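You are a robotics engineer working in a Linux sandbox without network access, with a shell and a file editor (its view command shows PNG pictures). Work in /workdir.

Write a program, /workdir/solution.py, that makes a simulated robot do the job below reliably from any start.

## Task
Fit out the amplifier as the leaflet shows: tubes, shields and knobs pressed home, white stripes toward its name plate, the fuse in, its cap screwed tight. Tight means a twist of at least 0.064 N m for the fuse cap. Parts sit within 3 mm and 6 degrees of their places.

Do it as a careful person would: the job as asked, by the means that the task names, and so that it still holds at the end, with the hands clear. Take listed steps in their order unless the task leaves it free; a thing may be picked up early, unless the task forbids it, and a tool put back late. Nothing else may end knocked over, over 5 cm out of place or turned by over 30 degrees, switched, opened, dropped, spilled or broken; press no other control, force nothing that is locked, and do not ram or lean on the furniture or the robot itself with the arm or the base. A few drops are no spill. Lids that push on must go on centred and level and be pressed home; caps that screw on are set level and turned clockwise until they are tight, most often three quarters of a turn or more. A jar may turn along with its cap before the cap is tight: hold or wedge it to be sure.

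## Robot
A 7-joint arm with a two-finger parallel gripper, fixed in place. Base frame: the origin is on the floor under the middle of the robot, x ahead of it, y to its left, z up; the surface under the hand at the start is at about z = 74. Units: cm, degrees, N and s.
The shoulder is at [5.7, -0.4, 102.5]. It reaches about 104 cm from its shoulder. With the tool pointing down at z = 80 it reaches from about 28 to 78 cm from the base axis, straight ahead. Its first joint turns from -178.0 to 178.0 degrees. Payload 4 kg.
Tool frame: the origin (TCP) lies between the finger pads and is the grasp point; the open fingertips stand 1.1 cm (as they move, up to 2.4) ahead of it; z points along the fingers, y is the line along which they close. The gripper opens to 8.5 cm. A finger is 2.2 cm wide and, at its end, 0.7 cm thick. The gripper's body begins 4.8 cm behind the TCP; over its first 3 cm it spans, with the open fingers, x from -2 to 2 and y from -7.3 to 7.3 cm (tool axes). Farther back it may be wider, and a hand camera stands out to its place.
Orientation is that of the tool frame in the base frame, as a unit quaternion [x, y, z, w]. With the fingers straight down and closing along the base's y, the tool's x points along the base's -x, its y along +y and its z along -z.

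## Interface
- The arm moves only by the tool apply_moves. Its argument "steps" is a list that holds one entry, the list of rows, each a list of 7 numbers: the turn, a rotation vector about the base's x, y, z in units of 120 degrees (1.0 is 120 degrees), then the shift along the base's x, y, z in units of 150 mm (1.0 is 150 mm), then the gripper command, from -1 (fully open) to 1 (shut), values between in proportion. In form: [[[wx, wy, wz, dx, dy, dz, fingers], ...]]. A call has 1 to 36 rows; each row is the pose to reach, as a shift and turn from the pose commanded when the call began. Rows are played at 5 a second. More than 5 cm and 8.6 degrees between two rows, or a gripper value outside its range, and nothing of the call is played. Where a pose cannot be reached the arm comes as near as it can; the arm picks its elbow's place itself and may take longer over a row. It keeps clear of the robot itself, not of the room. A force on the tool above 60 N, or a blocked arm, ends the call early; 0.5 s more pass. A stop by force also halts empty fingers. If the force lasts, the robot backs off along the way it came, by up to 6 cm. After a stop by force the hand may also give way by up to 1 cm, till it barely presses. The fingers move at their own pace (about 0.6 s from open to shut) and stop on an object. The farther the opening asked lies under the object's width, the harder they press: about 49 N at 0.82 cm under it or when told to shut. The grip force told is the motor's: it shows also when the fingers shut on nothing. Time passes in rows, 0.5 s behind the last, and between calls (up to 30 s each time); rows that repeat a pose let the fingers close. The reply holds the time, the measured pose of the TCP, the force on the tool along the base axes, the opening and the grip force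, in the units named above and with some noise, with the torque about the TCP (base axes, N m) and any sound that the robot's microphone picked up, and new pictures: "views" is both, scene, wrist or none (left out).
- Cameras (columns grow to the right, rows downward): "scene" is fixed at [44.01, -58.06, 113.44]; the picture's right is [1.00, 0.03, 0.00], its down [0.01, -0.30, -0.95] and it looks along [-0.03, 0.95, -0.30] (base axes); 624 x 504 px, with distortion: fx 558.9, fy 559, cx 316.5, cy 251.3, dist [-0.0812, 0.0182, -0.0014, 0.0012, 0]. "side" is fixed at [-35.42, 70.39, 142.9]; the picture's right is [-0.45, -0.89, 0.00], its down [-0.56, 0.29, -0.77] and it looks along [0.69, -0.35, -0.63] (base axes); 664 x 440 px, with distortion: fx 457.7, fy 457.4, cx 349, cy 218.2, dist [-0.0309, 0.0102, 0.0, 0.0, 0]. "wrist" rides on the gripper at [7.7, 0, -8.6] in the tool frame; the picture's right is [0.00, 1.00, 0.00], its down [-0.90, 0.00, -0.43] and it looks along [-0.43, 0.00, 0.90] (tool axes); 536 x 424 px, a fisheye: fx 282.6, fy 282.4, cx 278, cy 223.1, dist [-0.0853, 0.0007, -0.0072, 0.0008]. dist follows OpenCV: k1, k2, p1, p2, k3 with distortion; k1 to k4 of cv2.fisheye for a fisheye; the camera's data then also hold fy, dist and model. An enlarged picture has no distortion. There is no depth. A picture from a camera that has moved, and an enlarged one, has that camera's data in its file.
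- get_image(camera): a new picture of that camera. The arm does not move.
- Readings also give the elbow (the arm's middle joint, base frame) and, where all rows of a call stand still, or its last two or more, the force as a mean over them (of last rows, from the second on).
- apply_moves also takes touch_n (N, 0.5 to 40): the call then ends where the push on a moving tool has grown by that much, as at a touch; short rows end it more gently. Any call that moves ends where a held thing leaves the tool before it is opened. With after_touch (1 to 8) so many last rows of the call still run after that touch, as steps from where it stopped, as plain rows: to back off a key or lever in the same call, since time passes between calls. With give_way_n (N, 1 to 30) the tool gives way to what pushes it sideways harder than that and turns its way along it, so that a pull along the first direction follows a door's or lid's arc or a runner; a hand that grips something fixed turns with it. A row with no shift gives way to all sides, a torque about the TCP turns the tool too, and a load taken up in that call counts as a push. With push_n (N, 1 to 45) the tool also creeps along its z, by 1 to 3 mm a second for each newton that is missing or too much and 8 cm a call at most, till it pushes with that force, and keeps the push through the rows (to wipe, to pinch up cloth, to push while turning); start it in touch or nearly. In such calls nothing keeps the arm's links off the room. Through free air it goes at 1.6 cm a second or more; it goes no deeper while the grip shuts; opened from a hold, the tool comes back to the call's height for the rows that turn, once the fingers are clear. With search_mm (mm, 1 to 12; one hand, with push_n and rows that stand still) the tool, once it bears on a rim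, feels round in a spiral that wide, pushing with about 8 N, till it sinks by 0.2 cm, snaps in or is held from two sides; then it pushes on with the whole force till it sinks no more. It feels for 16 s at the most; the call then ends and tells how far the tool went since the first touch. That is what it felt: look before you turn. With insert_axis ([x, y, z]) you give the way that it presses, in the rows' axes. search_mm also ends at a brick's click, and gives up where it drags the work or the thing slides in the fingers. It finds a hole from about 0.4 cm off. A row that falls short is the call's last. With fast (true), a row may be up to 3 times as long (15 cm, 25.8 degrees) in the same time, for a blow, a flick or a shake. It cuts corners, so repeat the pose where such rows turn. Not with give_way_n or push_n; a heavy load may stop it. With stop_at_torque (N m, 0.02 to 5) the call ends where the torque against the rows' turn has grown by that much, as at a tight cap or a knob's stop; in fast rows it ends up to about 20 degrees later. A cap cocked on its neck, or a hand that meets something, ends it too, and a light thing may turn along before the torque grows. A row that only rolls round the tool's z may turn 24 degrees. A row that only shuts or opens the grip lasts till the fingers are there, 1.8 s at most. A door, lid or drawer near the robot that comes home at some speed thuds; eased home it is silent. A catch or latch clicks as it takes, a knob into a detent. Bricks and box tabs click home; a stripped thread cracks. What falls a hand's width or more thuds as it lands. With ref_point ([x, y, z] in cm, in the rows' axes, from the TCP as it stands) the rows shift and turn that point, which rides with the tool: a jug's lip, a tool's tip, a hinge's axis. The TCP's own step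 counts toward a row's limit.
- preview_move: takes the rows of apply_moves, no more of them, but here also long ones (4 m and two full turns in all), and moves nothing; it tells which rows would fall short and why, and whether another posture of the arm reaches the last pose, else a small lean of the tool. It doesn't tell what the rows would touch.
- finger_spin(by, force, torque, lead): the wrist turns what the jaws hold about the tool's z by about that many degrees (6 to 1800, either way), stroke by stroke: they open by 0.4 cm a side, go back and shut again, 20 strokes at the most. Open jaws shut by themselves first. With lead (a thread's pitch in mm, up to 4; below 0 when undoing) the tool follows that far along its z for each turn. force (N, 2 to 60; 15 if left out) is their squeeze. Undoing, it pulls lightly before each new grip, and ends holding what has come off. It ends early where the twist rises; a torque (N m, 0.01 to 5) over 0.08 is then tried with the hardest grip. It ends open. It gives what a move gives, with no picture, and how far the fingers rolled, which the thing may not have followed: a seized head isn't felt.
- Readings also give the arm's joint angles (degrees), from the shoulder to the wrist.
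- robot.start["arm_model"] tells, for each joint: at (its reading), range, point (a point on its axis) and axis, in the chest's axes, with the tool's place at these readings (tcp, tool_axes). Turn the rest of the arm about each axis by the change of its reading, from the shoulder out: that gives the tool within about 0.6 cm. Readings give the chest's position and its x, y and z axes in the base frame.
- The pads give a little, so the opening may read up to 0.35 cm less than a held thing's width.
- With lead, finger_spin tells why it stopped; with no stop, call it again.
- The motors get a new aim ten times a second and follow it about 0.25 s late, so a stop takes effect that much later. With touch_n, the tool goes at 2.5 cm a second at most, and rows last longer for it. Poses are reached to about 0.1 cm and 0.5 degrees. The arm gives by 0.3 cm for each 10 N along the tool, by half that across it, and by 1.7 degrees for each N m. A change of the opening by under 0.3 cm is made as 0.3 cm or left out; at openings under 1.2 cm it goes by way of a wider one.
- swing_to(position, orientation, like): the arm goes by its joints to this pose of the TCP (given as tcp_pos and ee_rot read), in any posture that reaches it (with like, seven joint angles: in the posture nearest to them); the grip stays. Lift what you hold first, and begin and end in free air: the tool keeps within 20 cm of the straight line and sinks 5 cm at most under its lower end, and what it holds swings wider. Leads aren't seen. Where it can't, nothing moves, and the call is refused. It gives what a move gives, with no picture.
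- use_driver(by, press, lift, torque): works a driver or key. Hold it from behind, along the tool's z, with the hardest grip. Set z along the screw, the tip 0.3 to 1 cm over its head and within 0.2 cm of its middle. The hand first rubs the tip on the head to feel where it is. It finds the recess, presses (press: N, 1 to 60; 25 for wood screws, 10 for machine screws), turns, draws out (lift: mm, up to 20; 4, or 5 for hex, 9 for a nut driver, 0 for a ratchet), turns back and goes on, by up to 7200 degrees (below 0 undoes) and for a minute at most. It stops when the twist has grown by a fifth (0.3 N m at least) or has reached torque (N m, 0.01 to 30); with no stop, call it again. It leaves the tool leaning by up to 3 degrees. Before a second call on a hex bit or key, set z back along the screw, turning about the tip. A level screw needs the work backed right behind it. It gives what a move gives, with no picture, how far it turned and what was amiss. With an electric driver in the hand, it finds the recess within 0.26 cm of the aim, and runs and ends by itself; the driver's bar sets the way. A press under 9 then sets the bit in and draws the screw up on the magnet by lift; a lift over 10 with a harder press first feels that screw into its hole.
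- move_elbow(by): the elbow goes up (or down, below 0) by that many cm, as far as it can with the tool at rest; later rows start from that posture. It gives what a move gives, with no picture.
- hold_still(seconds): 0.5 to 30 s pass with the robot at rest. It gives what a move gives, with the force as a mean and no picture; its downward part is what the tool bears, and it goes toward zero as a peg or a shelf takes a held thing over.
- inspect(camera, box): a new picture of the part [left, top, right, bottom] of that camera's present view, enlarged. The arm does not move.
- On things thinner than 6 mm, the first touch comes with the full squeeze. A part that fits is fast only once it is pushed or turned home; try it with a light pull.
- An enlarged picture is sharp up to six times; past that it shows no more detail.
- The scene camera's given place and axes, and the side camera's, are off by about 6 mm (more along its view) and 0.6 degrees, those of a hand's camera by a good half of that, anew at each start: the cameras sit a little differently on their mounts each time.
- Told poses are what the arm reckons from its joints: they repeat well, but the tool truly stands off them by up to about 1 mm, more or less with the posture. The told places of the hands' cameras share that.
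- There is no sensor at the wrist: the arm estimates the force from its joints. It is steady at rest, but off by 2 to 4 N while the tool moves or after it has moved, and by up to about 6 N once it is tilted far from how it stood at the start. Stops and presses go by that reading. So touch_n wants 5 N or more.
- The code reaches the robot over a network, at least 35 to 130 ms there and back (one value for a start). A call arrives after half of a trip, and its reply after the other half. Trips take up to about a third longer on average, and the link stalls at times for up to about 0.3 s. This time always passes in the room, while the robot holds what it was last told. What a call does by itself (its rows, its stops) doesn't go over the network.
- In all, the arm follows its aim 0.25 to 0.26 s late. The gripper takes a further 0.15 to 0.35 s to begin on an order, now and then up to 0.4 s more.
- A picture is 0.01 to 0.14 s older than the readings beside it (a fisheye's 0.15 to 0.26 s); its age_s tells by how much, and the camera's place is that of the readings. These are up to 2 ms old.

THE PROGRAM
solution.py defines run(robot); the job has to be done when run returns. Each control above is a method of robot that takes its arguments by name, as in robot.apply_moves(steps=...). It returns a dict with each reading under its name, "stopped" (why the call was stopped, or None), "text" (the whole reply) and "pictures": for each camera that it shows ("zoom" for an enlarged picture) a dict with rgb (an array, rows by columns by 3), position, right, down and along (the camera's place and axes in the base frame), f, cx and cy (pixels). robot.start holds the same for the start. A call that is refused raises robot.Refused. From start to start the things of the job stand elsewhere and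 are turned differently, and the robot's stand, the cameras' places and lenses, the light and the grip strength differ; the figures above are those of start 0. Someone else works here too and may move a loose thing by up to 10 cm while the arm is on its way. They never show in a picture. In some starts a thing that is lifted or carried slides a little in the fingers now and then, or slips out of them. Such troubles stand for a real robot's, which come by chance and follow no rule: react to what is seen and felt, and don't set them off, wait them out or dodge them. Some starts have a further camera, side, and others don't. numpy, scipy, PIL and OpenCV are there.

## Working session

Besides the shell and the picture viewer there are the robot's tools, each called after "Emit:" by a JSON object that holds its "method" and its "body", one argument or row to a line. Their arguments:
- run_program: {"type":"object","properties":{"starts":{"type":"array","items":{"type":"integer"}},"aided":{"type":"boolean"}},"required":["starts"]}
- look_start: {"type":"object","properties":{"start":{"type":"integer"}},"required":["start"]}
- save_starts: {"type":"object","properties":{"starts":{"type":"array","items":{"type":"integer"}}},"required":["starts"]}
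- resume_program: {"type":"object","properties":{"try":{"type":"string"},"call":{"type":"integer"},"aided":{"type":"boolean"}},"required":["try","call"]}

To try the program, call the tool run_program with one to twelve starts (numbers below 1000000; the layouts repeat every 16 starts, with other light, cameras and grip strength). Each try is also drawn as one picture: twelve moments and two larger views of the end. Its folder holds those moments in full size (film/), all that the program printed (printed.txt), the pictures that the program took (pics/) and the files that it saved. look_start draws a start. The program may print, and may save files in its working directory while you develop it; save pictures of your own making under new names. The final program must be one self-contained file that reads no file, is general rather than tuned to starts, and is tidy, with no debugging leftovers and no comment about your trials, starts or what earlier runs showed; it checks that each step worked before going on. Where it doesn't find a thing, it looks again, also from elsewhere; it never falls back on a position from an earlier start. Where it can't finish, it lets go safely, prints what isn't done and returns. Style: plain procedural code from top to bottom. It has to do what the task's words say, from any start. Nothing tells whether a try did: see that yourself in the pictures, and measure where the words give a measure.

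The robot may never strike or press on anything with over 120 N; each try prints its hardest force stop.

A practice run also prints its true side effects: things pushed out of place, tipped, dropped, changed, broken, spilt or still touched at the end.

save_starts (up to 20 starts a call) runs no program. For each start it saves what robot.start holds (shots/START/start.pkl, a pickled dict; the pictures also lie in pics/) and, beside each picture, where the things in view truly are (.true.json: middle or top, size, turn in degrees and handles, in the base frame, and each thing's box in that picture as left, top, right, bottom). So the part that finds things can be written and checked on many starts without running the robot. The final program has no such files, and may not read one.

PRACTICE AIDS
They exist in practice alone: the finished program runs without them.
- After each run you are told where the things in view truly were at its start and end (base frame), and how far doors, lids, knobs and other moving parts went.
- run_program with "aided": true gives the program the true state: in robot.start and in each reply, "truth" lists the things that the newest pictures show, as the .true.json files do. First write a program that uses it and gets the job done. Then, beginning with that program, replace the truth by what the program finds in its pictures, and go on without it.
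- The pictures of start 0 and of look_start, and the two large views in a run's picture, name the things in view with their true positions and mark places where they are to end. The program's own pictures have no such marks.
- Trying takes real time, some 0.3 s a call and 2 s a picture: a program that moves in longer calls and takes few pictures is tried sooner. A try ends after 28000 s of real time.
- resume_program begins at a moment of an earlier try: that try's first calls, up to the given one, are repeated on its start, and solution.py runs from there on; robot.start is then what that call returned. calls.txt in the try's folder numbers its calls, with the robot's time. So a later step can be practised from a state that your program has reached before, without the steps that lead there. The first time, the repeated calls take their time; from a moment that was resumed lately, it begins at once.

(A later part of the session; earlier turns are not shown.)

```bash
cd /workdir; ls; wc -l src/*; cat build.sh
```

```text
__pycache__
build.sh
dev
mont.py
pics
runs
shots
solution.py
src
start0
tmp
   20 src/00_head.py
   87 src/10_geometry.py
   51 src/20_kinematics.py
  103 src/30_shapes.py
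  137 src/35_world.py
  164 src/40_motion.py
  269 src/50_vision.py
  144 src/55_amplifier.py
  294 src/60_parts.py
   48 src/65_stripes.py
  192 src/70_planning.py
  213 src/80_handling.py
  146 src/85_fitting.py
   40 src/90_main.py
 1908 total
#!/bin/bash
# build.sh [extra dev files]  -> solution.py
cd /workdir; cat src/*.py "$@" > solution.py; python3 -m py_compile solution.py
```

```bash
cd /workdir; cat src/00_head.py src/10_geometry.py src/20_kinematics.py src/30_shapes.py src/35_world.py
```

```text
"""Fits out the tube amplifier in the order of its leaflet.

The hand camera finds the amplifier and is calibrated on its sockets. Every part is found by fitting its
outline to pictures, stood upright first if it lies, taken from above, measured in the hand, pressed or
screwed home, and checked in place. Lengths are in cm, angles in degrees, poses are 4 x 4 matrices.
"""
from contextlib import contextmanager, suppress
from types import SimpleNamespace

import cv2
import numpy as np
from scipy import ndimage
from scipy.optimize import least_squares
from scipy.spatial.transform import Rotation


class Trouble(Exception):
    """A step did not work out; the message says how."""


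# ---------------------------------------------------------------- geometry

EX, EY, EZ = np.eye(3)


def unit(v):
    v = np.asarray(v, float)
    return v / np.maximum(np.linalg.norm(v, axis=-1, keepdims=True), 1e-12)


def pose(rotation=np.eye(3), position=(0, 0, 0)):
    """One 4 x 4 pose, or a stack of them."""
    rotation, position = np.asarray(rotation, float), np.asarray(position, float)
    result = np.zeros(np.broadcast_shapes(rotation.shape[:-2], position.shape[:-1]) + (4, 4))
    result[..., :3, :3], result[..., :3, 3], result[..., 3, 3] = rotation, position, 1
    return result


def shift(vector):
    return pose(position=vector)


def turn(axis, degrees=1.0):
    """The pose that turns about an axis through the origin."""
    vector = np.asarray(axis, float) * np.radians(degrees)[..., None]
    return pose(Rotation.from_rotvec(vector.reshape(-1, 3)).as_matrix().reshape(vector.shape + (3,)))


def inverse(frame):
    rotation = np.swapaxes(frame[..., :3, :3], -1, -2)
    return pose(rotation, -(rotation @ frame[..., :3, 3:])[..., 0])


def place(frame, points):
    """Points of a frame (or of each frame of a stack) in its parent's axes."""
    points = np.asarray(points, float)
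    if points.ndim == 1:
        return frame[..., :3, :3] @ points + frame[..., :3, 3]
    return points @ np.swapaxes(frame[..., :3, :3], -1, -2) + frame[..., None, :3, 3]


def twist(step):
    """The pose for a small step: three shifts in cm, then three turns in degrees."""
    return shift(step[:3]) @ turn(step[3:])


def turn_between(first, second):
    """The rotation vector in degrees that takes the first orientation to the second."""
    change = second[..., :3, :3] @ np.swapaxes(first[..., :3, :3], -1, -2)
    return Rotation.from_matrix(change.reshape(-1, 3, 3)).as_rotvec(degrees=True).reshape(change.shape[:-1])


def angle(first, second):
    return np.degrees(np.arccos(np.clip(np.sum(unit(first) * unit(second), axis=-1), -1, 1)))


def bearing(vector):
    return np.degrees(np.arctan2(vector[..., 1], vector[..., 0]))


def wrapped(degrees):
    return (degrees + 180) % 360 - 180


def ring(degrees):
    """Level unit vectors with these bearings."""
    radians = np.radians(degrees)
    return np.stack([np.cos(radians), np.sin(radians), np.zeros_like(radians)], axis=-1)


def grid(*ranges):
    """All combinations of the given values, one to a row."""
    return np.stack(np.meshgrid(*ranges, indexing="ij"), axis=-1).reshape(-1, len(ranges)).astype(float)


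def distance(first, second):
    return np.linalg.norm(first[..., :3, 3] - second[..., :3, 3], axis=-1)


def between(first, second, step=3.0, step_degrees=6.0):
    """Poses along the straight way from the first pose (left out) to the second."""
    rotation = turn_between(first, second)
    count = int(np.ceil(max(distance(first, second) / step, np.linalg.norm(rotation) / step_degrees, 1)))
    share = np.arange(1, count + 1)[:, None] / count
    return pose((turn(rotation * share) @ first)[:, :3, :3], first[:3, 3] + share * (second - first)[:3, 3])


# ---------------------------------------------------------------- the arm's joints

JOINT_MARGIN = np.array([10, 10, 10, 12, 12, 7, 14])
# For each joint, the range that it works well in and how many degrees beyond it cost one unit.
# Past the first joint's range, the upper arm has to dodge the mast on the robot's stand.
EASY_JOINTS = np.array([[-120, 100, 6], [-90, 90, 30], [-60, 60, 30], [30, 150, 15], [-70, 70, 40], [25, 100, 11],
                        [-130, 130, 30]])
FINGERS_DOWN = turn(EY, 180)


def arm_chain(job, joints):
    """For a stack of joint angles: the tool's poses, and each joint's point and axis."""
    model = job.arm
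    frame = np.tile(job.chest, (len(joints), 1, 1))
    points, axes = [], []
    for index, (point, axis) in enumerate(zip(model["point"], unit(model["axis"]))):
        points.append(place(frame, point))
        axes.append(frame[:, :3, :3] @ axis)
        frame = frame @ shift(point) @ turn(axis, joints[:, index] - model["at"][index]) @ shift(-point)
    return frame @ pose(model["tool_axes"].T, model["tcp"]), np.stack(points, 1), np.stack(axes, 1)


def solve_joints(job, targets, joints):
    """Joint angles near the given ones for each target pose, and whether they reach it well inside their ranges."""
    joints = np.array(np.broadcast_to(joints, (len(targets), 7)), float)
    ease = np.array([1, 1, 0.25, 1, 1, 1, 1])
    for _ in range(16):
        tools, points, axes = arm_chain(job, joints)
        error = np.hstack([(targets - tools)[:, :3, 3] / 30, np.radians(turn_between(tools, targets))])
        jacobian = np.concatenate([np.cross(axes, tools[:, None, :3, 3] - points) / 30, axes], axis=2) * ease[:, None]
        normal = np.swapaxes(jacobian, 1, 2) @ jacobian + 0.002 * np.eye(6)
        step = np.degrees(jacobian @ np.linalg.solve(normal, error[..., None]))[..., 0] * ease
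        joints = wrapped(joints + step * np.minimum(1, 35 / (np.abs(step).max(axis=1, keepdims=True) + 1e-9)))
    low, high = job.arm["range"].T
    inside = np.all((joints > low + JOINT_MARGIN) & (joints < high - JOINT_MARGIN), axis=1)
    return joints, inside & (np.abs(error).max(axis=1) < 0.004)


def postures(job, targets):
    """Elbow-up joint angles for each target pose, and a cost that is infinite out of reach."""
    wrists = place(targets, [0, 0, -31]) - place(job.chest, job.arm["point"][1])
    joints = np.tile([0.0, 35, 0, 80, 0, 65, 0], (len(targets), 1))
    joints[:, 0] = bearing(wrists)
    tools = arm_chain(job, joints)[0]
    joints[:, 6] = -np.sum(turn_between(tools, targets) * tools[:, :3, 2], axis=1)
    joints, reached = solve_joints(job, targets, joints)
    low, high, slack = EASY_JOINTS.T
    strain = np.sum(np.abs(joints - np.clip(joints, low, high)) / slack, axis=1)
    return joints, np.where(reached & (joints[:, 5] > 8) & (joints[:, 0] < 116), strain, np.inf)


# ---------------------------------------------------------------- the things and their sizes

# The amplifier's frame lies on the floor under the middle of the chassis; the name plate faces its -y.
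TABLE_TOP, BOARD_TOP, BLOCK_TOP, RACK_TOP, CHASSIS_TOP = 74.0, 75.2, 76.4, 76.6, 80.2
SURFACES = [((-200, 200), (-200, 200), TABLE_TOP), ((-36, 36), (-14, 14), BOARD_TOP), ((30, 33), (-9, -6), BLOCK_TOP),
            ((-34.5, -22), (-11, 11), RACK_TOP), ((-17, 17), (-10, 10), CHASSIS_TOP)]
FURNITURE = [((-200, -54.5), (-200, -19.8), 89.5), ((-200, -60), (-8, 80), 112)]  # the cabinet and plant by the table
BIG_SOCKETS = [(x, 5.5, 81.4) for x in (-5.2, 0.0, 5.2)]
SMALL_SOCKETS = [(x, -1.8, 81.1) for x in (-5.5, 0.0, 5.5)]
FUSE_HOLDER = (-12.45, -5.0, 82.0)
SHAFTS = [(7.0, -7.2, 81.75), (13.5, -7.2, 81.75)]
BIG_HOLES = [(-31.5, y, RACK_TOP) for y in (-7.5, 0.0, 7.5)]
SMALL_HOLES = [(-24.5, y, RACK_TOP) for y in (-7.5, 0.0, 7.5)]
FUSE_HOLES = [(31.5, -7.5, BLOCK_TOP)]
LEAFLET_FACE = np.array([[-21, 0, 74.4], [21, 0, 74.4], [21, 15, 100.4], [-21, 15, 100.4]])
BASKET_RIM = np.array([[-12.4, -15.4, 83], [12.4, -15.4, 83], [12.4, 15.4, 83], [-12.4, 15.4, 83]])


def round_shape(hull, rims, sides=None, opaque=None, paint=(), stripe=None, **more):
    """A thing that is round about its z axis, made of pieces (foot, head, radius at foot, radius at head).

    hull: the room it takes; rims: the circles (height, radius) that it shows; sides: the pieces whose sides
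    show; opaque: the pieces that hide others; paint: pieces with their colour.
    """
    sides = sides or hull
    return SimpleNamespace(hull=hull, rims=np.array(rims), sides=sides, opaque=np.array(opaque or sides), paint=paint,
                           length=hull[-1][1], radius=max(max(piece[2:]) for piece in hull), stripe=stripe,
                           stripe_seen=False, **more)


def stripe_along(corners, width):
    """A stripe on a part's -y side through these corners (radius, height): its points, directions and normals."""
    corners = np.array([[0, -radius, height] for radius, height in corners])
    points = np.vstack([np.linspace(start, end, 13)[2:-2] for start, end in zip(corners, corners[1:])])
    directions = np.repeat(unit(np.diff(corners, axis=0)), 9, axis=0)
    return SimpleNamespace(points=points, directions=directions, normals=np.cross(EX, directions), width=width)


def big_tube(length, upper_disc, shoulder, crown, colour):
    base, cone = (1.0, 2.98, 1.58, 1.58), (shoulder, crown, 1.57, 1.13)
    return round_shape(
        hull=[(0, 1.0, 0.98, 0.98), (1.0, shoulder + 0.3, 1.6, 1.6), (shoulder + 0.3, length, 1.3, 1.3)],
        rims=[(1.0, 1.58), (2.98, 1.58), (3.73, 1.355), (upper_disc, 1.355), (crown - 0.07, 1.1)],
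        sides=[base, (3.5, shoulder, 1.58, 1.58), cone],
        opaque=[(0, 1.0, 0.9, 0.9), base, (3.65, 3.73, 1.35, 1.35), (3.73, upper_disc, 0.7, 0.7),
                (upper_disc - 0.08, upper_disc, 1.35, 1.35), (shoulder - 0.1, crown - 0.07, 1.45, 1.1)],
        paint=[(base, colour)], width=3.16, grip=(1.0, shoulder), holes=BIG_HOLES, sink=1.0, seat=80.4,
        stripe=stripe_along([(1.62, 1.1), (1.62, 2.88)], 0.4))


# A part's origin is the middle of its foot, and its stripe faces its -y. grip: between which
# heights it may be held; holes: where it can stand, sink: how deep; seat: its foot's height when it is home.
SHAPES = {
    "rectifier": big_tube(8.1, 6.8, 7.08, 7.82, "red"),
    "power tube": big_tube(9.9, 7.59, 8.42, 9.52, "black"),
    "small tube": round_shape(
        hull=[(0, 0.7, 0.65, 0.65), (0.7, 5.6, 1.05, 1.05)],
        rims=[(0.7, 1.05), (1.1, 1.05), (1.85, 0.89), (4.0, 0.89), (4.68, 0.9), (5.36, 0.72)],
        sides=[(0.7, 4.68, 1.05, 1.05), (4.68, 5.36, 0.9, 0.72)],
        opaque=[(0, 0.7, 0.6, 0.6), (0.7, 1.1, 1.05, 1.05), (1.77, 1.85, 0.89, 0.89), (1.85, 4.0, 0.5, 0.5),
                (3.92, 4.0, 0.89, 0.89), (4.68, 5.36, 0.9, 0.72)],
        width=2.1, grip=(1.4, 4.7), holes=SMALL_HOLES, sink=0.7, seat=80.4),
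    "shield": round_shape(
        hull=[(0, 6.4, 1.44, 1.44)], rims=[(0, 1.3), (0, 1.44), (1.1, 1.47), (6.4, 1.44), (6.4, 0.49)],
        paint=[((0, 6.4, 1.44, 1.44), "metal")], width=2.88, grip=(1.3, 6.4), holes=[], sink=0.0, seat=80.2),
    "fuse": round_shape(
        hull=[(0, 3.2, 0.315, 0.315)], rims=[(height, 0.315) for height in (0, 0.6, 2.6, 3.2)],
        opaque=[(0, 0.6, 0.315, 0.315), (2.6, 3.2, 0.315, 0.315)],
        width=0.63, grip=(0.0, 3.2), holes=FUSE_HOLES, sink=1.2, seat=80.2),
    "fuse cap": round_shape(
        hull=[(0, 1.15, 1.15, 1.15), (1.15, 3.0, 1.19, 1.19)], rims=[(0, 0.81), (0, 1.15), (2.96, 1.14), (3.0, 0.825)],
        opaque=[(0, 2.96, 1.15, 1.15)],
        paint=[((0, 3.0, 1.15, 1.15), "black"), ((3.0, 3.01, 0.8, 0.0), "yellow"), ((-0.01, 0, 0.0, 1.1), "black")],
        width=2.36, grip=(0.2, 3.0), holes=[], sink=0.0, seat=80.8),
    "knob": round_shape(
        hull=[(0, 0.42, 1.24, 1.24), (0.42, 1.83, 1.06, 1.05)], rims=[(0, 0.33), (0, 1.24), (0.42, 1.24), (1.83, 1.03)],
        paint=[((0.42, 1.83, 1.06, 1.05), "black"), ((1.83, 1.84, 1.0, 0.1), "black"), ((-0.01, 0, 0.1, 1.2), "black")],
        width=2.12, grip=(0.5, 1.8), holes=[], sink=0.0, seat=80.5,
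        stripe=stripe_along([(1.09, 0.42), (1.09, 1.86), (0.08, 1.86)], 0.24)),
}

# Fittings have their origin at their top.
BIG_SOCKET = round_shape(hull=[(-1.2, 0, 1.653, 1.653)], rims=[(0, 1.653), (0, 1.06)])
SMALL_SOCKET = round_shape(hull=[(-0.9, 0, 1.223, 1.223)], rims=[(0, 1.223), (0, 0.73)])
HOLDER = round_shape(hull=[(-1.8, -1.45, 1.1, 1.1), (-1.45, 0, 0.68, 0.68)], rims=[(-1.8, 1.1), (-1.45, 1.1), (0, 0.68), (0, 0.46)])
SHAFT = round_shape(hull=[(-1.55, -1.35, 0.6, 0.6), (-1.35, 0, 0.3, 0.3)], rims=[(-1.35, 0.295)], sides=[(-1.35, -0.25, 0.295, 0.295)])
FITTINGS = ([(BIG_SOCKET, spot) for spot in BIG_SOCKETS] + [(SMALL_SOCKET, spot) for spot in SMALL_SOCKETS]
            + [(HOLDER, FUSE_HOLDER)] + [(SHAFT, spot) for spot in SHAFTS])

# The leaflet's steps: the kind of part and the fitting that it goes to.
STEPS = ([("rectifier", FITTINGS[0])] + [("power tube", fitting) for fitting in FITTINGS[1:3]]
         + [(kind, fitting) for kind in ("small tube", "shield") for fitting in FITTINGS[3:6]]
         + [("fuse", FITTINGS[6]), ("fuse cap", FITTINGS[6])] + [("knob", fitting) for fitting in FITTINGS[7:]])
CAP_TRAVEL, CAP_PITCH, CAP_TORQUE = 0.45, 1.5, 0.15  # cm of thread, mm a turn, N m
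DOWN = 0.48  # a part that stands higher than this over its seat is stuck on a rim
WORK_AREA = ((-53.5, -20.5), (54.0, 25.0))
CLEAR_MATCH, SURE_MATCH, FAINT_MATCH = 0.5, 0.38, 0.25

# The hand camera's place on the tool, as its readings give it.
CAMERA_MOUNT = pose(np.array([[0, 1, 0], [-0.9026, 0, -0.4305], [-0.4305, 0, 0.9026]]).T, (7.7, 0, -8.63))
FULL_OPENING = 8.5


# ---------------------------------------------------------------- obstacles

def box(frame, *spans):
    """An obstacle (pose of its middle, half sizes, whether it is round) from its spans along x, y and z."""
    low, high = np.sort(np.array(spans, float)).T
    return frame @ shift((low + high) / 2), (high - low) / 2, False


def drum(frame, radius, heights):
    return box(frame, (-radius, radius), (-radius, radius), heights)[:2] + (True,)


def hull_drums(shape, frame):
    return [drum(frame, max(lower, upper), (foot, head)) for foot, head, lower, upper in shape.hull]


def fixed_things(job):
    found = [box(job.amp, xs, ys, (0, top)) for xs, ys, top in SURFACES + FURNITURE] + job.bystanders
    for side in (-1, 1):
        found.append(box(job.amp, (9.3 * side, 16.1 * side), (3.7, 7.7), (CHASSIS_TOP, 87.2)))
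        found.append(box(job.amp, (9.8 * side, 15.6 * side), (2.2, 9.2), (CHASSIS_TOP, 86.8)))
    for shape, spot in FITTINGS:
        found += hull_drums(shape, job.amp @ shift(spot))
    return found


def obstacles(job, without=()):
    """All that is known to be in the room, apart from the given parts and the one in the hand."""
    column = [drum(shift(place(job.chest, job.arm["point"][0]) * [1, 1, 0]), 9.0, (0, 110))]
    found = column if job.amp is None else column + fixed_things(job)
    for part in job.parts:
        if part is not job.held and not any(part is other for other in without):
            found += hull_drums(part.shape, part.pose)
    return found


def clearance(things, points, margins=0.0, cap=3.0):
    """For each row of points (rows x points x 3), the least room left between its points and the things."""
    flat = points.reshape(-1, 3).astype(np.float32)
    margins = np.broadcast_to(margins, points.shape[:-1]).ravel()
    room = np.full(len(flat), cap, np.float32)
    for frame, half, is_round in things:
        extent = np.abs(frame[:3, :3]) @ half + cap
        near = np.flatnonzero(flat[:, 2] - margins < frame[2, 3] + extent[2])
        for axis in (0, 1):
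            near = near[np.abs(flat[near, axis] - frame[axis, 3]) - margins[near] < extent[axis]]
        local = np.abs(place(inverse(frame), flat[near]))
        if is_round:
            local, half = np.column_stack([np.hypot(local[:, 0], local[:, 1]), local[:, 2]]), half[1:]
        beyond = local - half
        gap = np.linalg.norm(np.maximum(beyond, 0), axis=1) + np.minimum(beyond.max(axis=1), 0)
        room[near] = np.minimum(room[near], gap - margins[near])
    return room.reshape(points.shape[:-1]).min(axis=-1)


def ray_spans(things, starts, rays, shrink=0.0):
    """Where each ray enters and leaves each thing, in lengths of the ray (things x rays); a miss leaves first."""
    frames = inverse(np.array([thing[0] for thing in things]))
    half = np.array([thing[1] for thing in things])[:, None] - shrink
    is_round = np.array([thing[2] for thing in things])
    starts = place(frames, np.broadcast_to(starts, rays.shape))
    rays = rays @ np.swapaxes(frames[:, :3, :3], 1, 2) + 1e-9
    middle, reach = -starts / rays, half / np.abs(rays)
    flat_starts, flat_rays = starts[is_round, :, :2], rays[is_round, :, :2]
    pace = np.sum(flat_rays ** 2, axis=-1)
    closest = -np.sum(flat_starts * flat_rays, axis=-1) / pace
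    inside = (half[is_round, :, 0] ** 2 - np.sum((flat_starts + closest[..., None] * flat_rays) ** 2, axis=-1)) / pace
    middle[is_round, :, :2] = closest[..., None]
    reach[is_round, :, :2] = (np.sign(inside) * np.sqrt(np.abs(inside)))[..., None]
    return (middle - reach).max(axis=-1), (middle + reach).min(axis=-1)


def out_of_sight(things, points, eye):
    enter, leave = ray_spans(things, points, eye - points, shrink=0.06)
    return np.any((enter < leave) & (leave > 0) & (enter < 1), axis=0)


def surface_height(job, points):
    """The height of the surface under each point."""
    x, y, _ = np.moveaxis(place(inverse(job.amp), points), -1, 0)
    height = np.zeros(x.shape)
    for (left, right), (front, back), top in SURFACES:
        height[(x > left) & (x < right) & (y > front) & (y < back)] = top
    return height


def fingertip_reach(opening):
    """How far the fingertips stand ahead of the TCP at this opening."""
    return np.sqrt(5.75 ** 2 - (opening / 2 - 0.57) ** 2) - 3.3


def hand_boxes(opening, tool=np.eye(4)):
    """The fingers from their tips back (four boxes each), then the palm and what is mounted on the hand."""
    tip, inner = fingertip_reach(opening), opening / 2
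    found = []
    for width, outer, heights in ((1.1, inner + 0.75, (tip - 0.8, tip)), (1.1, inner + 1.35, (tip - 4.2, tip - 0.7)),
                                  (1.5, inner + 3.2, (tip - 5.6, tip - 4.1)), (1.95, inner / 2 + 5.3, (-8.6, tip - 5.6))):
        found += [box(tool, (-width, width), (side * inner, side * outer), heights) for side in (-1, 1)]
    return found + [box(tool, (-2, 2), (-2, 2), (-9, -4.8)), box(tool, (-5.3, -3), (-1.7, 1.7), (-11.8, -8.1)),
                    box(tool, (6.5, 9.8), (-1.3, 1.3), (-14.1, -8.3)), box(tool, (3, 7.8), (-4.5, 4.5), (-16.4, -14.1))]


def fingertips(opening):
    """The corners of the fingers' ends in the tool's frame."""
    return np.vstack([place(frame, grid(*[[-1, 1]] * 3) * half) for frame, half, _ in hand_boxes(opening)[:2]])


def hand_points(opening):
    """Points all over the hand and wrist in the tool's frame, and the room that each needs."""
    points, margins = [], []
    for index, (frame, half, _) in enumerate(hand_boxes(opening)):
        spacing, margin = (0.56, 0.0) if index < 2 else (0.85, 0.1) if index < 4 else (1.5, 0.35) if index < 9 else (1.7, 0.7)
        lattice = grid(*[np.linspace(-1, 1, int(np.ceil(2 * size / spacing)) + 1) for size in half])
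        lattice = lattice[np.abs(lattice).max(axis=1) == 1]
        points.append(place(frame, lattice * half))
        margins.append(np.full(len(lattice), margin))
    points.append(np.outer([-11.5, -14, -17, -20, -24, -28, -31], EZ))
    margins.append([4.6, 4.6, 4.8, 5.0, 5.5, 6.0, 7.0])
    return np.vstack(points), np.concatenate(margins)


def hull_points(shape):
    """Points all over a part, in its own frame."""
    return np.vstack([ring(np.arange(0, 360, 30)) * max(lower, upper) + height * EZ
                      for foot, head, lower, upper in shape.hull
                      for height in np.linspace(foot, head, int(head - foot) + 2)])


def hand_clearance(job, tools, opening, things):
    """The room round the hand, with the part that it holds, at each of the tool's poses."""
    points, margins = hand_points(opening)
    if job.held:
        carried = place(job.in_hand, hull_points(job.held.shape))
        points, margins = np.vstack([points, carried]), np.concatenate([margins, np.zeros(len(carried))])
    return clearance(things + job.unexplored, place(tools, points), margins)
```

```bash
cd /workdir; cat src/40_motion.py src/50_vision.py
```

```text
# ---------------------------------------------------------------- moving

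def tool_pose(job):
    return pose(Rotation.from_quat(job.reading["ee_rot"]).as_matrix(), job.reading["tcp_pos"])


@contextmanager
def attempt(job):
    """Lets the work go on after a step that fails, and keeps in mind whether it did."""
    try:
        yield
        job.troubled = False
    except (Trouble, job.robot.Refused) as trouble:
        print(f"Setback: {trouble}.")
        log(job, "TROUBLE", trouble)
        job.troubled = True


def lose(job, part, point, message):
    """Strikes the part from the list, to be sought again round the point."""
    job.parts = [other for other in job.parts if other is not part]
    job.held, job.lost_near = None, point
    raise Trouble(message)


def note(job, reading, aim=None):
    """Keeps a reading, its sounds, and the pose that the arm now aims at: where it stands, unless it got to the given one."""
    job.reading, job.at_rest = reading, False
    job.heard += "".join(line for line in reading["text"].splitlines() if line.startswith("heard"))
    tool = tool_pose(job)
    arrived = (aim is not None and not reading["stopped"] and distance(aim, tool) < 0.25
               and np.linalg.norm(turn_between(aim, tool)) < 1.2)
    job.aim = aim if arrived else tool
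    log(job, "text", reading["text"].splitlines()[10:]) if job.held and (reading["stopped"] and "as much as" not in reading["stopped"] or "thud" in reading["text"]) else None
    if job.held and reading["finger_gap"] < 0.4 * job.held.shape.width:
        lose(job, job.held, tool[:3, 3], f"the {job.held.kind} slipped out of the fingers")
    return arrived


def rest(job):
    """Lets the arm come to rest, if it has just moved."""
    if not job.at_rest:
        note(job, job.robot.hold_still(seconds=0.6), job.aim)
        job.aim, job.at_rest = job.aim if distance(job.aim, tool_pose(job)) < 0.13 else tool_pose(job), True


def play(job, poses, opening=None, **options):
    """Moves the tool through the poses, one to a row; tells whether it got to the last."""
    job.opening = job.opening if opening is None else opening
    fingers = float(np.clip(1 - 2 * job.opening / FULL_OPENING, -1, 1))
    while len(poses):
        count = min(36, int(np.argmax(np.append(np.linalg.norm(turn_between(job.aim, poses), axis=1) > 110, True))))
        now, poses = poses[:count], poses[count:]
        rows = np.column_stack([turn_between(job.aim, now) / 120, (now - job.aim)[:, :3, 3] / 15, np.full(count, fingers)])
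        reading = job.robot.apply_moves(steps=[rows.tolist()], views="none", **options)
        if not note(job, reading, now[-1]):
            return False
    return True


def glide(job, *targets, step=3.5, **options):
    """Moves the tool along straight lines through the targets."""
    corners = [job.aim, *targets]
    return play(job, np.concatenate([between(first, second, step, 2.2 * step)
                                     for first, second in zip(corners, corners[1:])]), **options)


def set_fingers(job, opening):
    if opening != job.opening:
        play(job, job.aim[None], opening)


def push(job, force, rows, **options):
    """Pushes straight down with this force for so many rows."""
    play(job, np.array([job.aim] * rows), push_n=force, insert_axis=[0, 0, -1], **options)
    job.aim = tool_pose(job)


def swing(job, target, joints):
    """Goes to the target by the arm's joints, in two halves if the whole is refused."""
    quaternion = Rotation.from_matrix(target[:3, :3]).as_quat()
    try:
        return note(job, job.robot.swing_to(position=target[:3, 3].tolist(), orientation=quaternion.tolist(),
                                            like=joints.tolist()), target)
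    except job.robot.Refused:
        start = np.array(job.reading["joint angles"])
        if np.abs(joints - start).max() < 30:
            return glide(job, target)
        halfway = (start + joints) / 2
        return swing(job, arm_chain(job, halfway[None])[0][0], halfway) and swing(job, target, joints)


def raised(job, tool, joints, height):
    """The pose that much higher, drawn toward the robot as far as its reach needs, with its joint angles."""
    inward = unit((place(job.chest, job.arm["point"][1]) - tool[:3, 3]) * [1, 1, 0])
    poses = shift(height * (EZ + np.outer([0, 0.3, 0.6, 1.0], inward))) @ tool
    solved, reached = solve_joints(job, poses, joints)
    return (poses[np.argmax(reached)], solved[np.argmax(reached)]) if reached.any() else (tool, joints)


def plan_way(job, target, joints):
    """The lowest way to the target with room all along it: straight up, across, and straight down.

    Returns the two upper corners and the joint angles to swing to between them (None: go straight), or None.
    """
    things, opening = obstacles(job), job.reading["finger_gap"]
    strays = [box(np.eye(4), (-200, 200), (-200, 200), (0, BOARD_TOP + 2.6))] if distance(job.aim, target) > 4 else []
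    start = np.array(job.reading["joint angles"])
    ends = hand_clearance(job, np.array([job.aim, target]), opening, things)
    best = (-np.inf, None)
    for level in sorted({min(job.aim[2, 3], target[2, 3]), max(job.aim[2, 3], target[2, 3]), *range(84, 116, 4)}):
        if level < min(job.aim[2, 3], target[2, 3]):
            continue
        first, first_joints = raised(job, job.aim, start, max(level - job.aim[2, 3], 0))
        last, last_joints = raised(job, target, joints, max(level - target[2, 3], 0))
        change = np.abs(last_joints - first_joints).max()
        straight = change < 35 and abs(first_joints[2]) < 20
        if straight:
            across = between(first, last, 1.5, 4)
        else:
            across = arm_chain(job, np.linspace(first_joints, last_joints, int(change / 2.5) + 2))[0]
        legs = [between(job.aim, first, 1.0), across, between(last, target, 1.0)]
        wanted = [min(1.0, ends[0] - 0.1), min(1.0, *ends) - 0.1 if straight else 1.8, min(1.0, ends[1] - 0.1)]
        spare = min(hand_clearance(job, leg, opening, things + strays * (leg is across)).min() - room
                    for leg, room in zip(legs, wanted))
        if spare > best[0]:
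            best = (spare, (first, last, None if straight else last_joints))
        if spare >= 0:
            break
    return best[1] if best[0] > -0.7 else None


def aloft(job, heading):
    """A pose high over the table, near the robot."""
    shoulder = place(job.chest, job.arm["point"][1])
    return shift(shoulder * [1, 1, 0] + 42 * ring(heading) + 108 * EZ) @ turn(EZ, heading + 180) @ FINGERS_DOWN


def travel(job, target, detour=True):
    """Takes the tool to the target, clear of all that is known."""
    joints, strain = postures(job, target[None])
    for _ in range(3 if np.isfinite(strain[0]) else 0):
        way = plan_way(job, target, joints[0])
        if way is None and detour:
            travel(job, aloft(job, bearing(job.aim[:3, 3])), detour=False)
            way, detour = plan_way(job, target, joints[0]), False
        if way is None:
            break
        first, last, swing_joints = way
        if swing_joints is None:
            arrived = glide(job, *[corner for corner in (first, last)
                                   if min(distance(corner, job.aim), distance(corner, target)) > 0.01], target)
        else:
            arrived = ((distance(job.aim, first) < 0.01 or glide(job, first)) and swing(job, last, swing_joints)
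                       and (distance(last, target) < 0.01 or glide(job, target)))
        if arrived:
            return
        log(job, "short", np.round(distance(job.aim, target), 2), np.round(turn_between(job.aim, target), 1), job.reading["text"].splitlines()[-1])
        if job.reading["stopped"]:
            raise Trouble(f"the arm stopped on its way ({job.reading['stopped']})")
    job.refused.append(target)
    raise Trouble("the hand found no way to a pose")


# ---------------------------------------------------------------- pictures

def told_pose(job, picture):
    """The hand camera's pose as the picture tells it, less its mean offset from what the tool's readings give."""
    axes = Rotation.from_matrix(np.array([picture[name] for name in ("right", "down", "along")]).T).as_matrix()
    told, expected = pose(axes, picture["position"]), tool_pose(job) @ CAMERA_MOUNT
    job.offsets.append([*(expected - told)[:3, 3], *turn_between(told, expected)])
    offset = np.mean(job.offsets, axis=0)
    return shift(told[:3, 3] + offset[:3]) @ turn(offset[3:]) @ pose(axes)


def read_picture(job, picture):
    """A picture of the hand camera with its told pose and its edge field."""
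    rgb = picture["rgb"].astype(np.float32)
    tone = cv2.GaussianBlur(np.sqrt(rgb + 8), (0, 0), 1.25)
    detail = 1.5 * (tone - cv2.GaussianBlur(tone, (0, 0), 3.0))
    across, down = (cv2.Sobel(detail, cv2.CV_32F, *order, scale=1 / 8) for order in ((1, 0), (0, 1)))
    power = np.sum(across ** 2 + down ** 2, axis=2)
    faint = max(2.4 * np.sqrt(np.percentile(power, 35)), 0.045)
    field = np.dstack([np.sum(across ** 2 - down ** 2, axis=2), 2 * np.sum(across * down, axis=2)])
    return SimpleNamespace(rgb=rgb, tone=tone, faint=faint, fields={0: field / (power + faint ** 2)[..., None]},
                           told=told_pose(job, picture), opening=job.reading["finger_gap"],
                           focus=np.array([picture["f"], picture.get("fy", picture["f"])]),
                           centre=np.array([picture["cx"], picture["cy"]]), fisheye=picture.get("dist"))


def camera_pose(job, shot):
    return shot.told @ job.camera_error


def shot_tool(shot):
    """Where the tool stood when the picture was taken."""
    return shot.told @ inverse(CAMERA_MOUNT)


def project(shot, points):
    """Pixels of points given in the camera's axes."""
    if shot.fisheye is None:
        return points[..., :2] / np.maximum(points[..., 2:], 0.1) * shot.focus + shot.centre
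    slant = np.arctan2(np.linalg.norm(points[..., :2], axis=-1), points[..., 2])
    bent = slant * np.polyval([*shot.fisheye[::-1], 1], slant ** 2)
    return unit(points[..., :2]) * bent[..., None] * shot.focus + shot.centre


def sample(image, pixels):
    """The image's values at these pixels (any array of them); zero outside it."""
    flat = np.ascontiguousarray(pixels, np.float32).reshape(-1, 2)
    padded = np.zeros((len(flat) // 1024 + 1, 1024, 2), np.float32)
    padded.reshape(-1, 2)[:len(flat)] = flat
    values = cv2.remap(image, padded, None, cv2.INTER_LINEAR)
    return values.reshape((-1,) + image.shape[2:])[:len(flat)].reshape(pixels.shape[:-1] + image.shape[2:])


def in_picture(shot, pixels, border=3):
    return np.all((pixels > border) & (pixels < np.array(shot.rgb.shape[1::-1]) - 1 - border), axis=-1)


def snap(job, point, size):
    """An enlarged picture of the hand camera that shows a ball of this radius round the point."""
    rest(job)
    local = place(inverse(job.aim @ CAMERA_MOUNT @ job.camera_error), point)
    rim = local + size * unit(np.cross(local, ring(np.arange(0, 360, 45))))
    pixels = project(job.lens, rim)
    middle, half = (pixels.max(0) + pixels.min(0)) / 2, np.maximum(np.ptp(pixels, axis=0) / 2, 42)
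    limit = np.array(job.lens.rgb.shape[1::-1])
    corners = np.concatenate([np.clip(middle - half, 0, limit - 40), np.clip(middle + half, 40, limit)])
    reply = job.robot.inspect(camera="wrist", box=[int(round(value)) for value in corners])
    watch(job, reply)
    return read_picture(job, reply["pictures"]["zoom"])


def view_candidates(job, point, reach):
    """Tool poses that have the point in the free part of the hand camera's view, and the ways to their cameras."""
    outward = bearing(point - place(job.chest, job.arm["point"][1]))
    leans = np.vstack([[0, 0], grid(outward + np.arange(0, 360, 60), [16, 32])])
    tools = (turn(ring(leans[:, 0] + 90), -leans[:, 1])[:, None]
             @ turn(EZ, outward + 180 + np.arange(-150, 151, 30)) @ FINGERS_DOWN).reshape(-1, 4, 4)
    tools = np.concatenate([tools, pose(job.aim[:3, :3])[None]])
    sights = unit(np.array([[0, -0.1, 1], [0, -0.45, 1], [-0.38, -0.25, 1], [0.38, -0.25, 1]]))
    tools, sights = np.repeat(tools, len(sights), axis=0), np.tile(sights, (len(tools), 1))
    cameras = tools @ CAMERA_MOUNT
    ways = -(cameras[:, :3, :3] @ sights[..., None])[..., 0]
    return shift(point + reach * ways - cameras[:, :3, 3]) @ tools, ways


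def look_at(job, point, size, reach, wanted=EZ, earlier=(), without=(), eagerness=1.0):
    """Goes where the hand camera sees the point, from near the wanted side and not as in the earlier shots."""
    tools, ways = view_candidates(job, point, reach)
    joints, cost = postures(job, tools)
    cost = cost + eagerness * angle(ways, wanted) / 20 + np.abs(joints - job.reading["joint angles"]).max(axis=1) / 70
    for shot in earlier:
        cost += np.maximum(34 - angle(ways, shot.told[:3, 3] - point), 0) / 4
    things, screens = obstacles(job), obstacles(job, without)
    probes = point + np.vstack([[0, 0, 0.3], ring(np.arange(0, 360, 60)) * min(0.4 * size, 1.5) + 0.3 * EZ])
    order = np.argsort(cost)[:min(np.isfinite(cost).sum(), 200)]
    cost[order] += [6 * out_of_sight(screens, probes, point + reach * way).mean() for way in ways[order]]
    for index in order[np.argsort(cost[order])]:
        if (hand_clearance(job, tools[index:index + 1], job.reading["finger_gap"], things)[0] > 2.0
                and plan_way(job, tools[index], joints[index])):
            travel(job, tools[index])
            return snap(job, point, size)
    if reach > 44:
        raise Trouble("no place to look from")
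    travel(job, aloft(job, bearing(job.aim[:3, 3])))
    return look_at(job, point, size, reach + 6, wanted, earlier, without, eagerness)


# ---------------------------------------------------------------- fitting outlines to pictures

def self_hidden(shape, points, eye):
    """Which points the shape's own opaque pieces hide from the eye, all in the shape's frame."""
    foot, head, lower, upper = shape.opaque.T[:, :, None]
    rays = eye - points
    ends = (np.stack([foot + 0.01, head - 0.01]) - points[:, 2]) / (rays[:, 2] + 1e-9)
    enter, leave = np.maximum(ends.min(axis=0), 0), np.minimum(ends.max(axis=0), 1)
    closest = -np.sum(points[:, :2] * rays[:, :2], axis=1) / (np.sum(rays[:, :2] ** 2, axis=1) + 1e-9)
    spots = points + np.stack([enter, leave, np.clip(closest, enter, leave)])[..., None] * rays
    radius = lower + (upper - lower) * (spots[..., 2] - foot) / (head - foot)
    return np.any((enter < leave) & (np.hypot(spots[..., 0], spots[..., 1]) < radius - 0.02), axis=(0, 1))


def round_outline(shape, eye, spacing):
    """Points on the edges that a round shape shows to the eye, and the edges' directions there."""
    points, directions = [], []
    for height, radius in shape.rims:
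        spokes = ring(np.linspace(0, 360, int(2 * np.pi * radius / spacing) + 4, endpoint=False))
        points.append(spokes * radius + height * EZ)
        directions.append(spokes[:, [1, 0, 2]] * [-1, 1, 0])
    for foot, head, lower, upper in shape.sides:
        taper = (upper - lower) / (head - foot)
        cosine = (lower + taper * (eye[2] - foot)) / max(np.hypot(eye[0], eye[1]), 1e-6)
        if abs(cosine) < 1:
            count = int((head - foot) * np.hypot(*unit(eye - foot * EZ)[:2]) / spacing) + 1
            heights = foot + (np.arange(count)[:, None] + 0.5) / count * (head - foot)
            for spoke in ring(bearing(eye) + np.degrees(np.arccos(cosine)) * np.array([-1, 1])):
                points.append(spoke * (lower + taper * (heights - foot)) + heights * EZ)
                directions.append(np.tile(unit(spoke * taper + EZ), (count, 1)))
    if shape.stripe_seen:
        facing = np.sum(shape.stripe.normals * unit(eye - shape.stripe.points), axis=1) > 0.25
        points += [shape.stripe.points[facing] + side * shape.stripe.width * EX for side in (-0.5, 0.5)]
        directions += [shape.stripe.directions[facing]] * 2
    points, directions = np.vstack(points), np.vstack(directions)
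    shown = ~self_hidden(shape, points, eye)
    return points[shown], directions[shown]


def polygon_outline(corners, spacing):
    """Points along the sides of a closed polygon, and the sides' directions."""
    points, directions = [], []
    for start, end in zip(corners, np.roll(corners, -1, axis=0)):
        count = int(np.linalg.norm(end - start) / spacing) + 1
        points.append(start + (np.arange(count)[:, None] + 0.5) / count * (end - start))
        directions.append(np.tile(unit(end - start), (count, 1)))
    return np.vstack(points), np.vstack(directions)


def in_view(job, shot, points, screens, border=3):
    """Which points of the room lie in the picture, hidden neither by the screens nor by the fingers."""
    camera = camera_pose(job, shot)
    shown = in_picture(shot, project(shot, place(inverse(camera), points)), border)
    if shown.any():
        fingers = hand_boxes(shot.opening, shot_tool(shot))[:9]
        fingers = [(frame, half + 0.1, is_round) for frame, half, is_round in fingers]
        shown[shown] = ~out_of_sight([*screens, *fingers], points[shown], camera[:3, 3])
    return shown


def drawn(shot, points, directions):
    """Pixels and edge normals of outline points given in the camera's axes."""
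    pixels = project(shot, points)
    along = unit(project(shot, points + 0.01 * directions) - pixels)
    return pixels, along[..., ::-1] * [1, -1]


def edge_match(shot, pixels, normals, blur=0):
    """From -1 to 1 for each pixel: how clearly an edge with that normal passes within about blur pixels."""
    if blur not in shot.fields:
        shot.fields[blur] = cv2.GaussianBlur(shot.fields[0], (0, 0), blur)
    field = sample(shot.fields[blur], pixels)
    return field[..., 0] * (normals[..., 0] ** 2 - normals[..., 1] ** 2) + field[..., 1] * 2 * normals.prod(axis=-1)


def nearest_edges(shot, pixels, normals, width):
    """How far along each normal the most likely edge lies, within width pixels, and how clear it is."""
    steps = np.arange(-width - 1, width + 2)
    lines = pixels[:, None] + steps[:, None] * normals[:, None]
    sideways = 1.5 * normals[:, None, ::-1] * [1, -1]
    profile = sum(sample(shot.tone, lines + side * sideways) for side in (-1, 0, 1)) / 3
    slope = np.linalg.norm(profile[:, 2:] - profile[:, :-2], axis=2) / 2
    before, here, after = slope[:, :-2], slope[:, 1:-1], slope[:, 2:]
    clear = here ** 2 / (here ** 2 + shot.faint ** 2) * (here >= before) * (here >= after)
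    clear *= in_picture(shot, lines[:, :1]) & in_picture(shot, lines[:, -1:])
    best = (np.arange(len(pixels)), np.argmax(clear * here ** 0.3 * np.exp(-(steps[2:-2] / width) ** 2), axis=1))
    between_pixels = 0.5 * (before - after)[best] / np.minimum((before + after - 2 * here)[best], -1e-6)
    return steps[2:-2][best[1]] + np.clip(between_pixels, -1, 1), clear[best]


def fit_outline(shots, outline, placing, spread, reaches, first=0.0):
    """Finds the values that lay a model's outline on the pictures' edges.

    placing(values) gives the model's pose in each shot's camera, outline(shot, pose) its visible edge points;
    spread is how far each value is expected to stray from zero, reaches how far to seek edges, round by round.
    """
    spread = np.asarray(spread, float)
    values = np.zeros(len(spread)) + first
    for reach in reaches:
        frames = placing(values)
        nudged = np.array([placing(values + 0.001 * row) for row in np.eye(len(spread))])
        slopes, gaps, weights = [], [], []
        for index, (shot, frame) in enumerate(zip(shots, frames)):
            points, directions = outline(shot, frame)
            if len(points) < 5:
                continue
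            seen = place(frame, points)
            scale = shot.focus[0] / np.median(seen[:, 2])
            pixels, normals = drawn(shot, seen, directions @ frame[:3, :3].T)
            offsets, clear = nearest_edges(shot, pixels, normals, max(3, int(reach * scale)))
            moved = project(shot, place(nudged[:, index], points)) - pixels
            slopes.append(np.sum(moved * normals, axis=2).T / 0.001 / scale)
            gaps.append(offsets / scale)
            weights.append(clear)
        if not slopes:
            break
        slopes, gaps, weights = np.vstack(slopes), np.concatenate(gaps), np.concatenate(weights)
        step = np.zeros(len(spread))
        for tolerance in reach * np.array([1.0, 0.6, 0.4, 0.3, 0.25]):
            trust = weights / (1 + ((gaps - slopes @ step) / tolerance) ** 2) ** 2 / (0.03 + 0.5 * reach) ** 2
            step = np.linalg.solve(slopes.T @ (trust[:, None] * slopes) + np.diag(spread ** -2),
                                   slopes.T @ (trust * gaps) - values / spread ** 2)
        values = values + step
    return values


def best_slide(shot, outline, frame, span):
    """The shift across the view, up to span each way, that lays the outline best on the picture's edges."""
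    points, directions = outline(shot, frame)
    if len(points) < 5:
        return np.zeros(3)
    seen = place(frame, points)
    pixels, normals = drawn(shot, seen, directions @ frame[:3, :3].T)
    scale = shot.focus[0] / np.median(seen[:, 2])
    slides = grid(*[np.linspace(-span, span, 2 * int(span * scale / 3) + 3)] * 2)
    matches = edge_match(shot, pixels + scale * slides[:, None], normals, blur=1.5).mean(axis=1)
    return shot.told[:3, :3] @ np.append(slides[np.argmax(matches)], 0)


def outline_matches(shots, outline, frames):
    """The edge match of each visible outline point, for the model at these poses in the shots' cameras."""
    matches = [np.zeros(0)]
    for shot, frame in zip(shots, frames):
        points, directions = outline(shot, frame)
        if len(points):
            matches.append(edge_match(shot, *drawn(shot, place(frame, points), directions @ frame[:3, :3].T)))
    return np.concatenate(matches)


def visible_outline(job, edges, screens):
    """An outline for fit_outline from edges(eye), without what is hidden or outside the picture."""
    def outline(shot, frame):
        points, directions = edges(inverse(frame)[:3, 3])
        shown = in_view(job, shot, place(camera_pose(job, shot) @ frame, points), screens)
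        return points[shown], directions[shown]
    return outline


def in_cameras(job, shots, frame):
    return np.array([inverse(camera_pose(job, shot)) @ frame for shot in shots])
```

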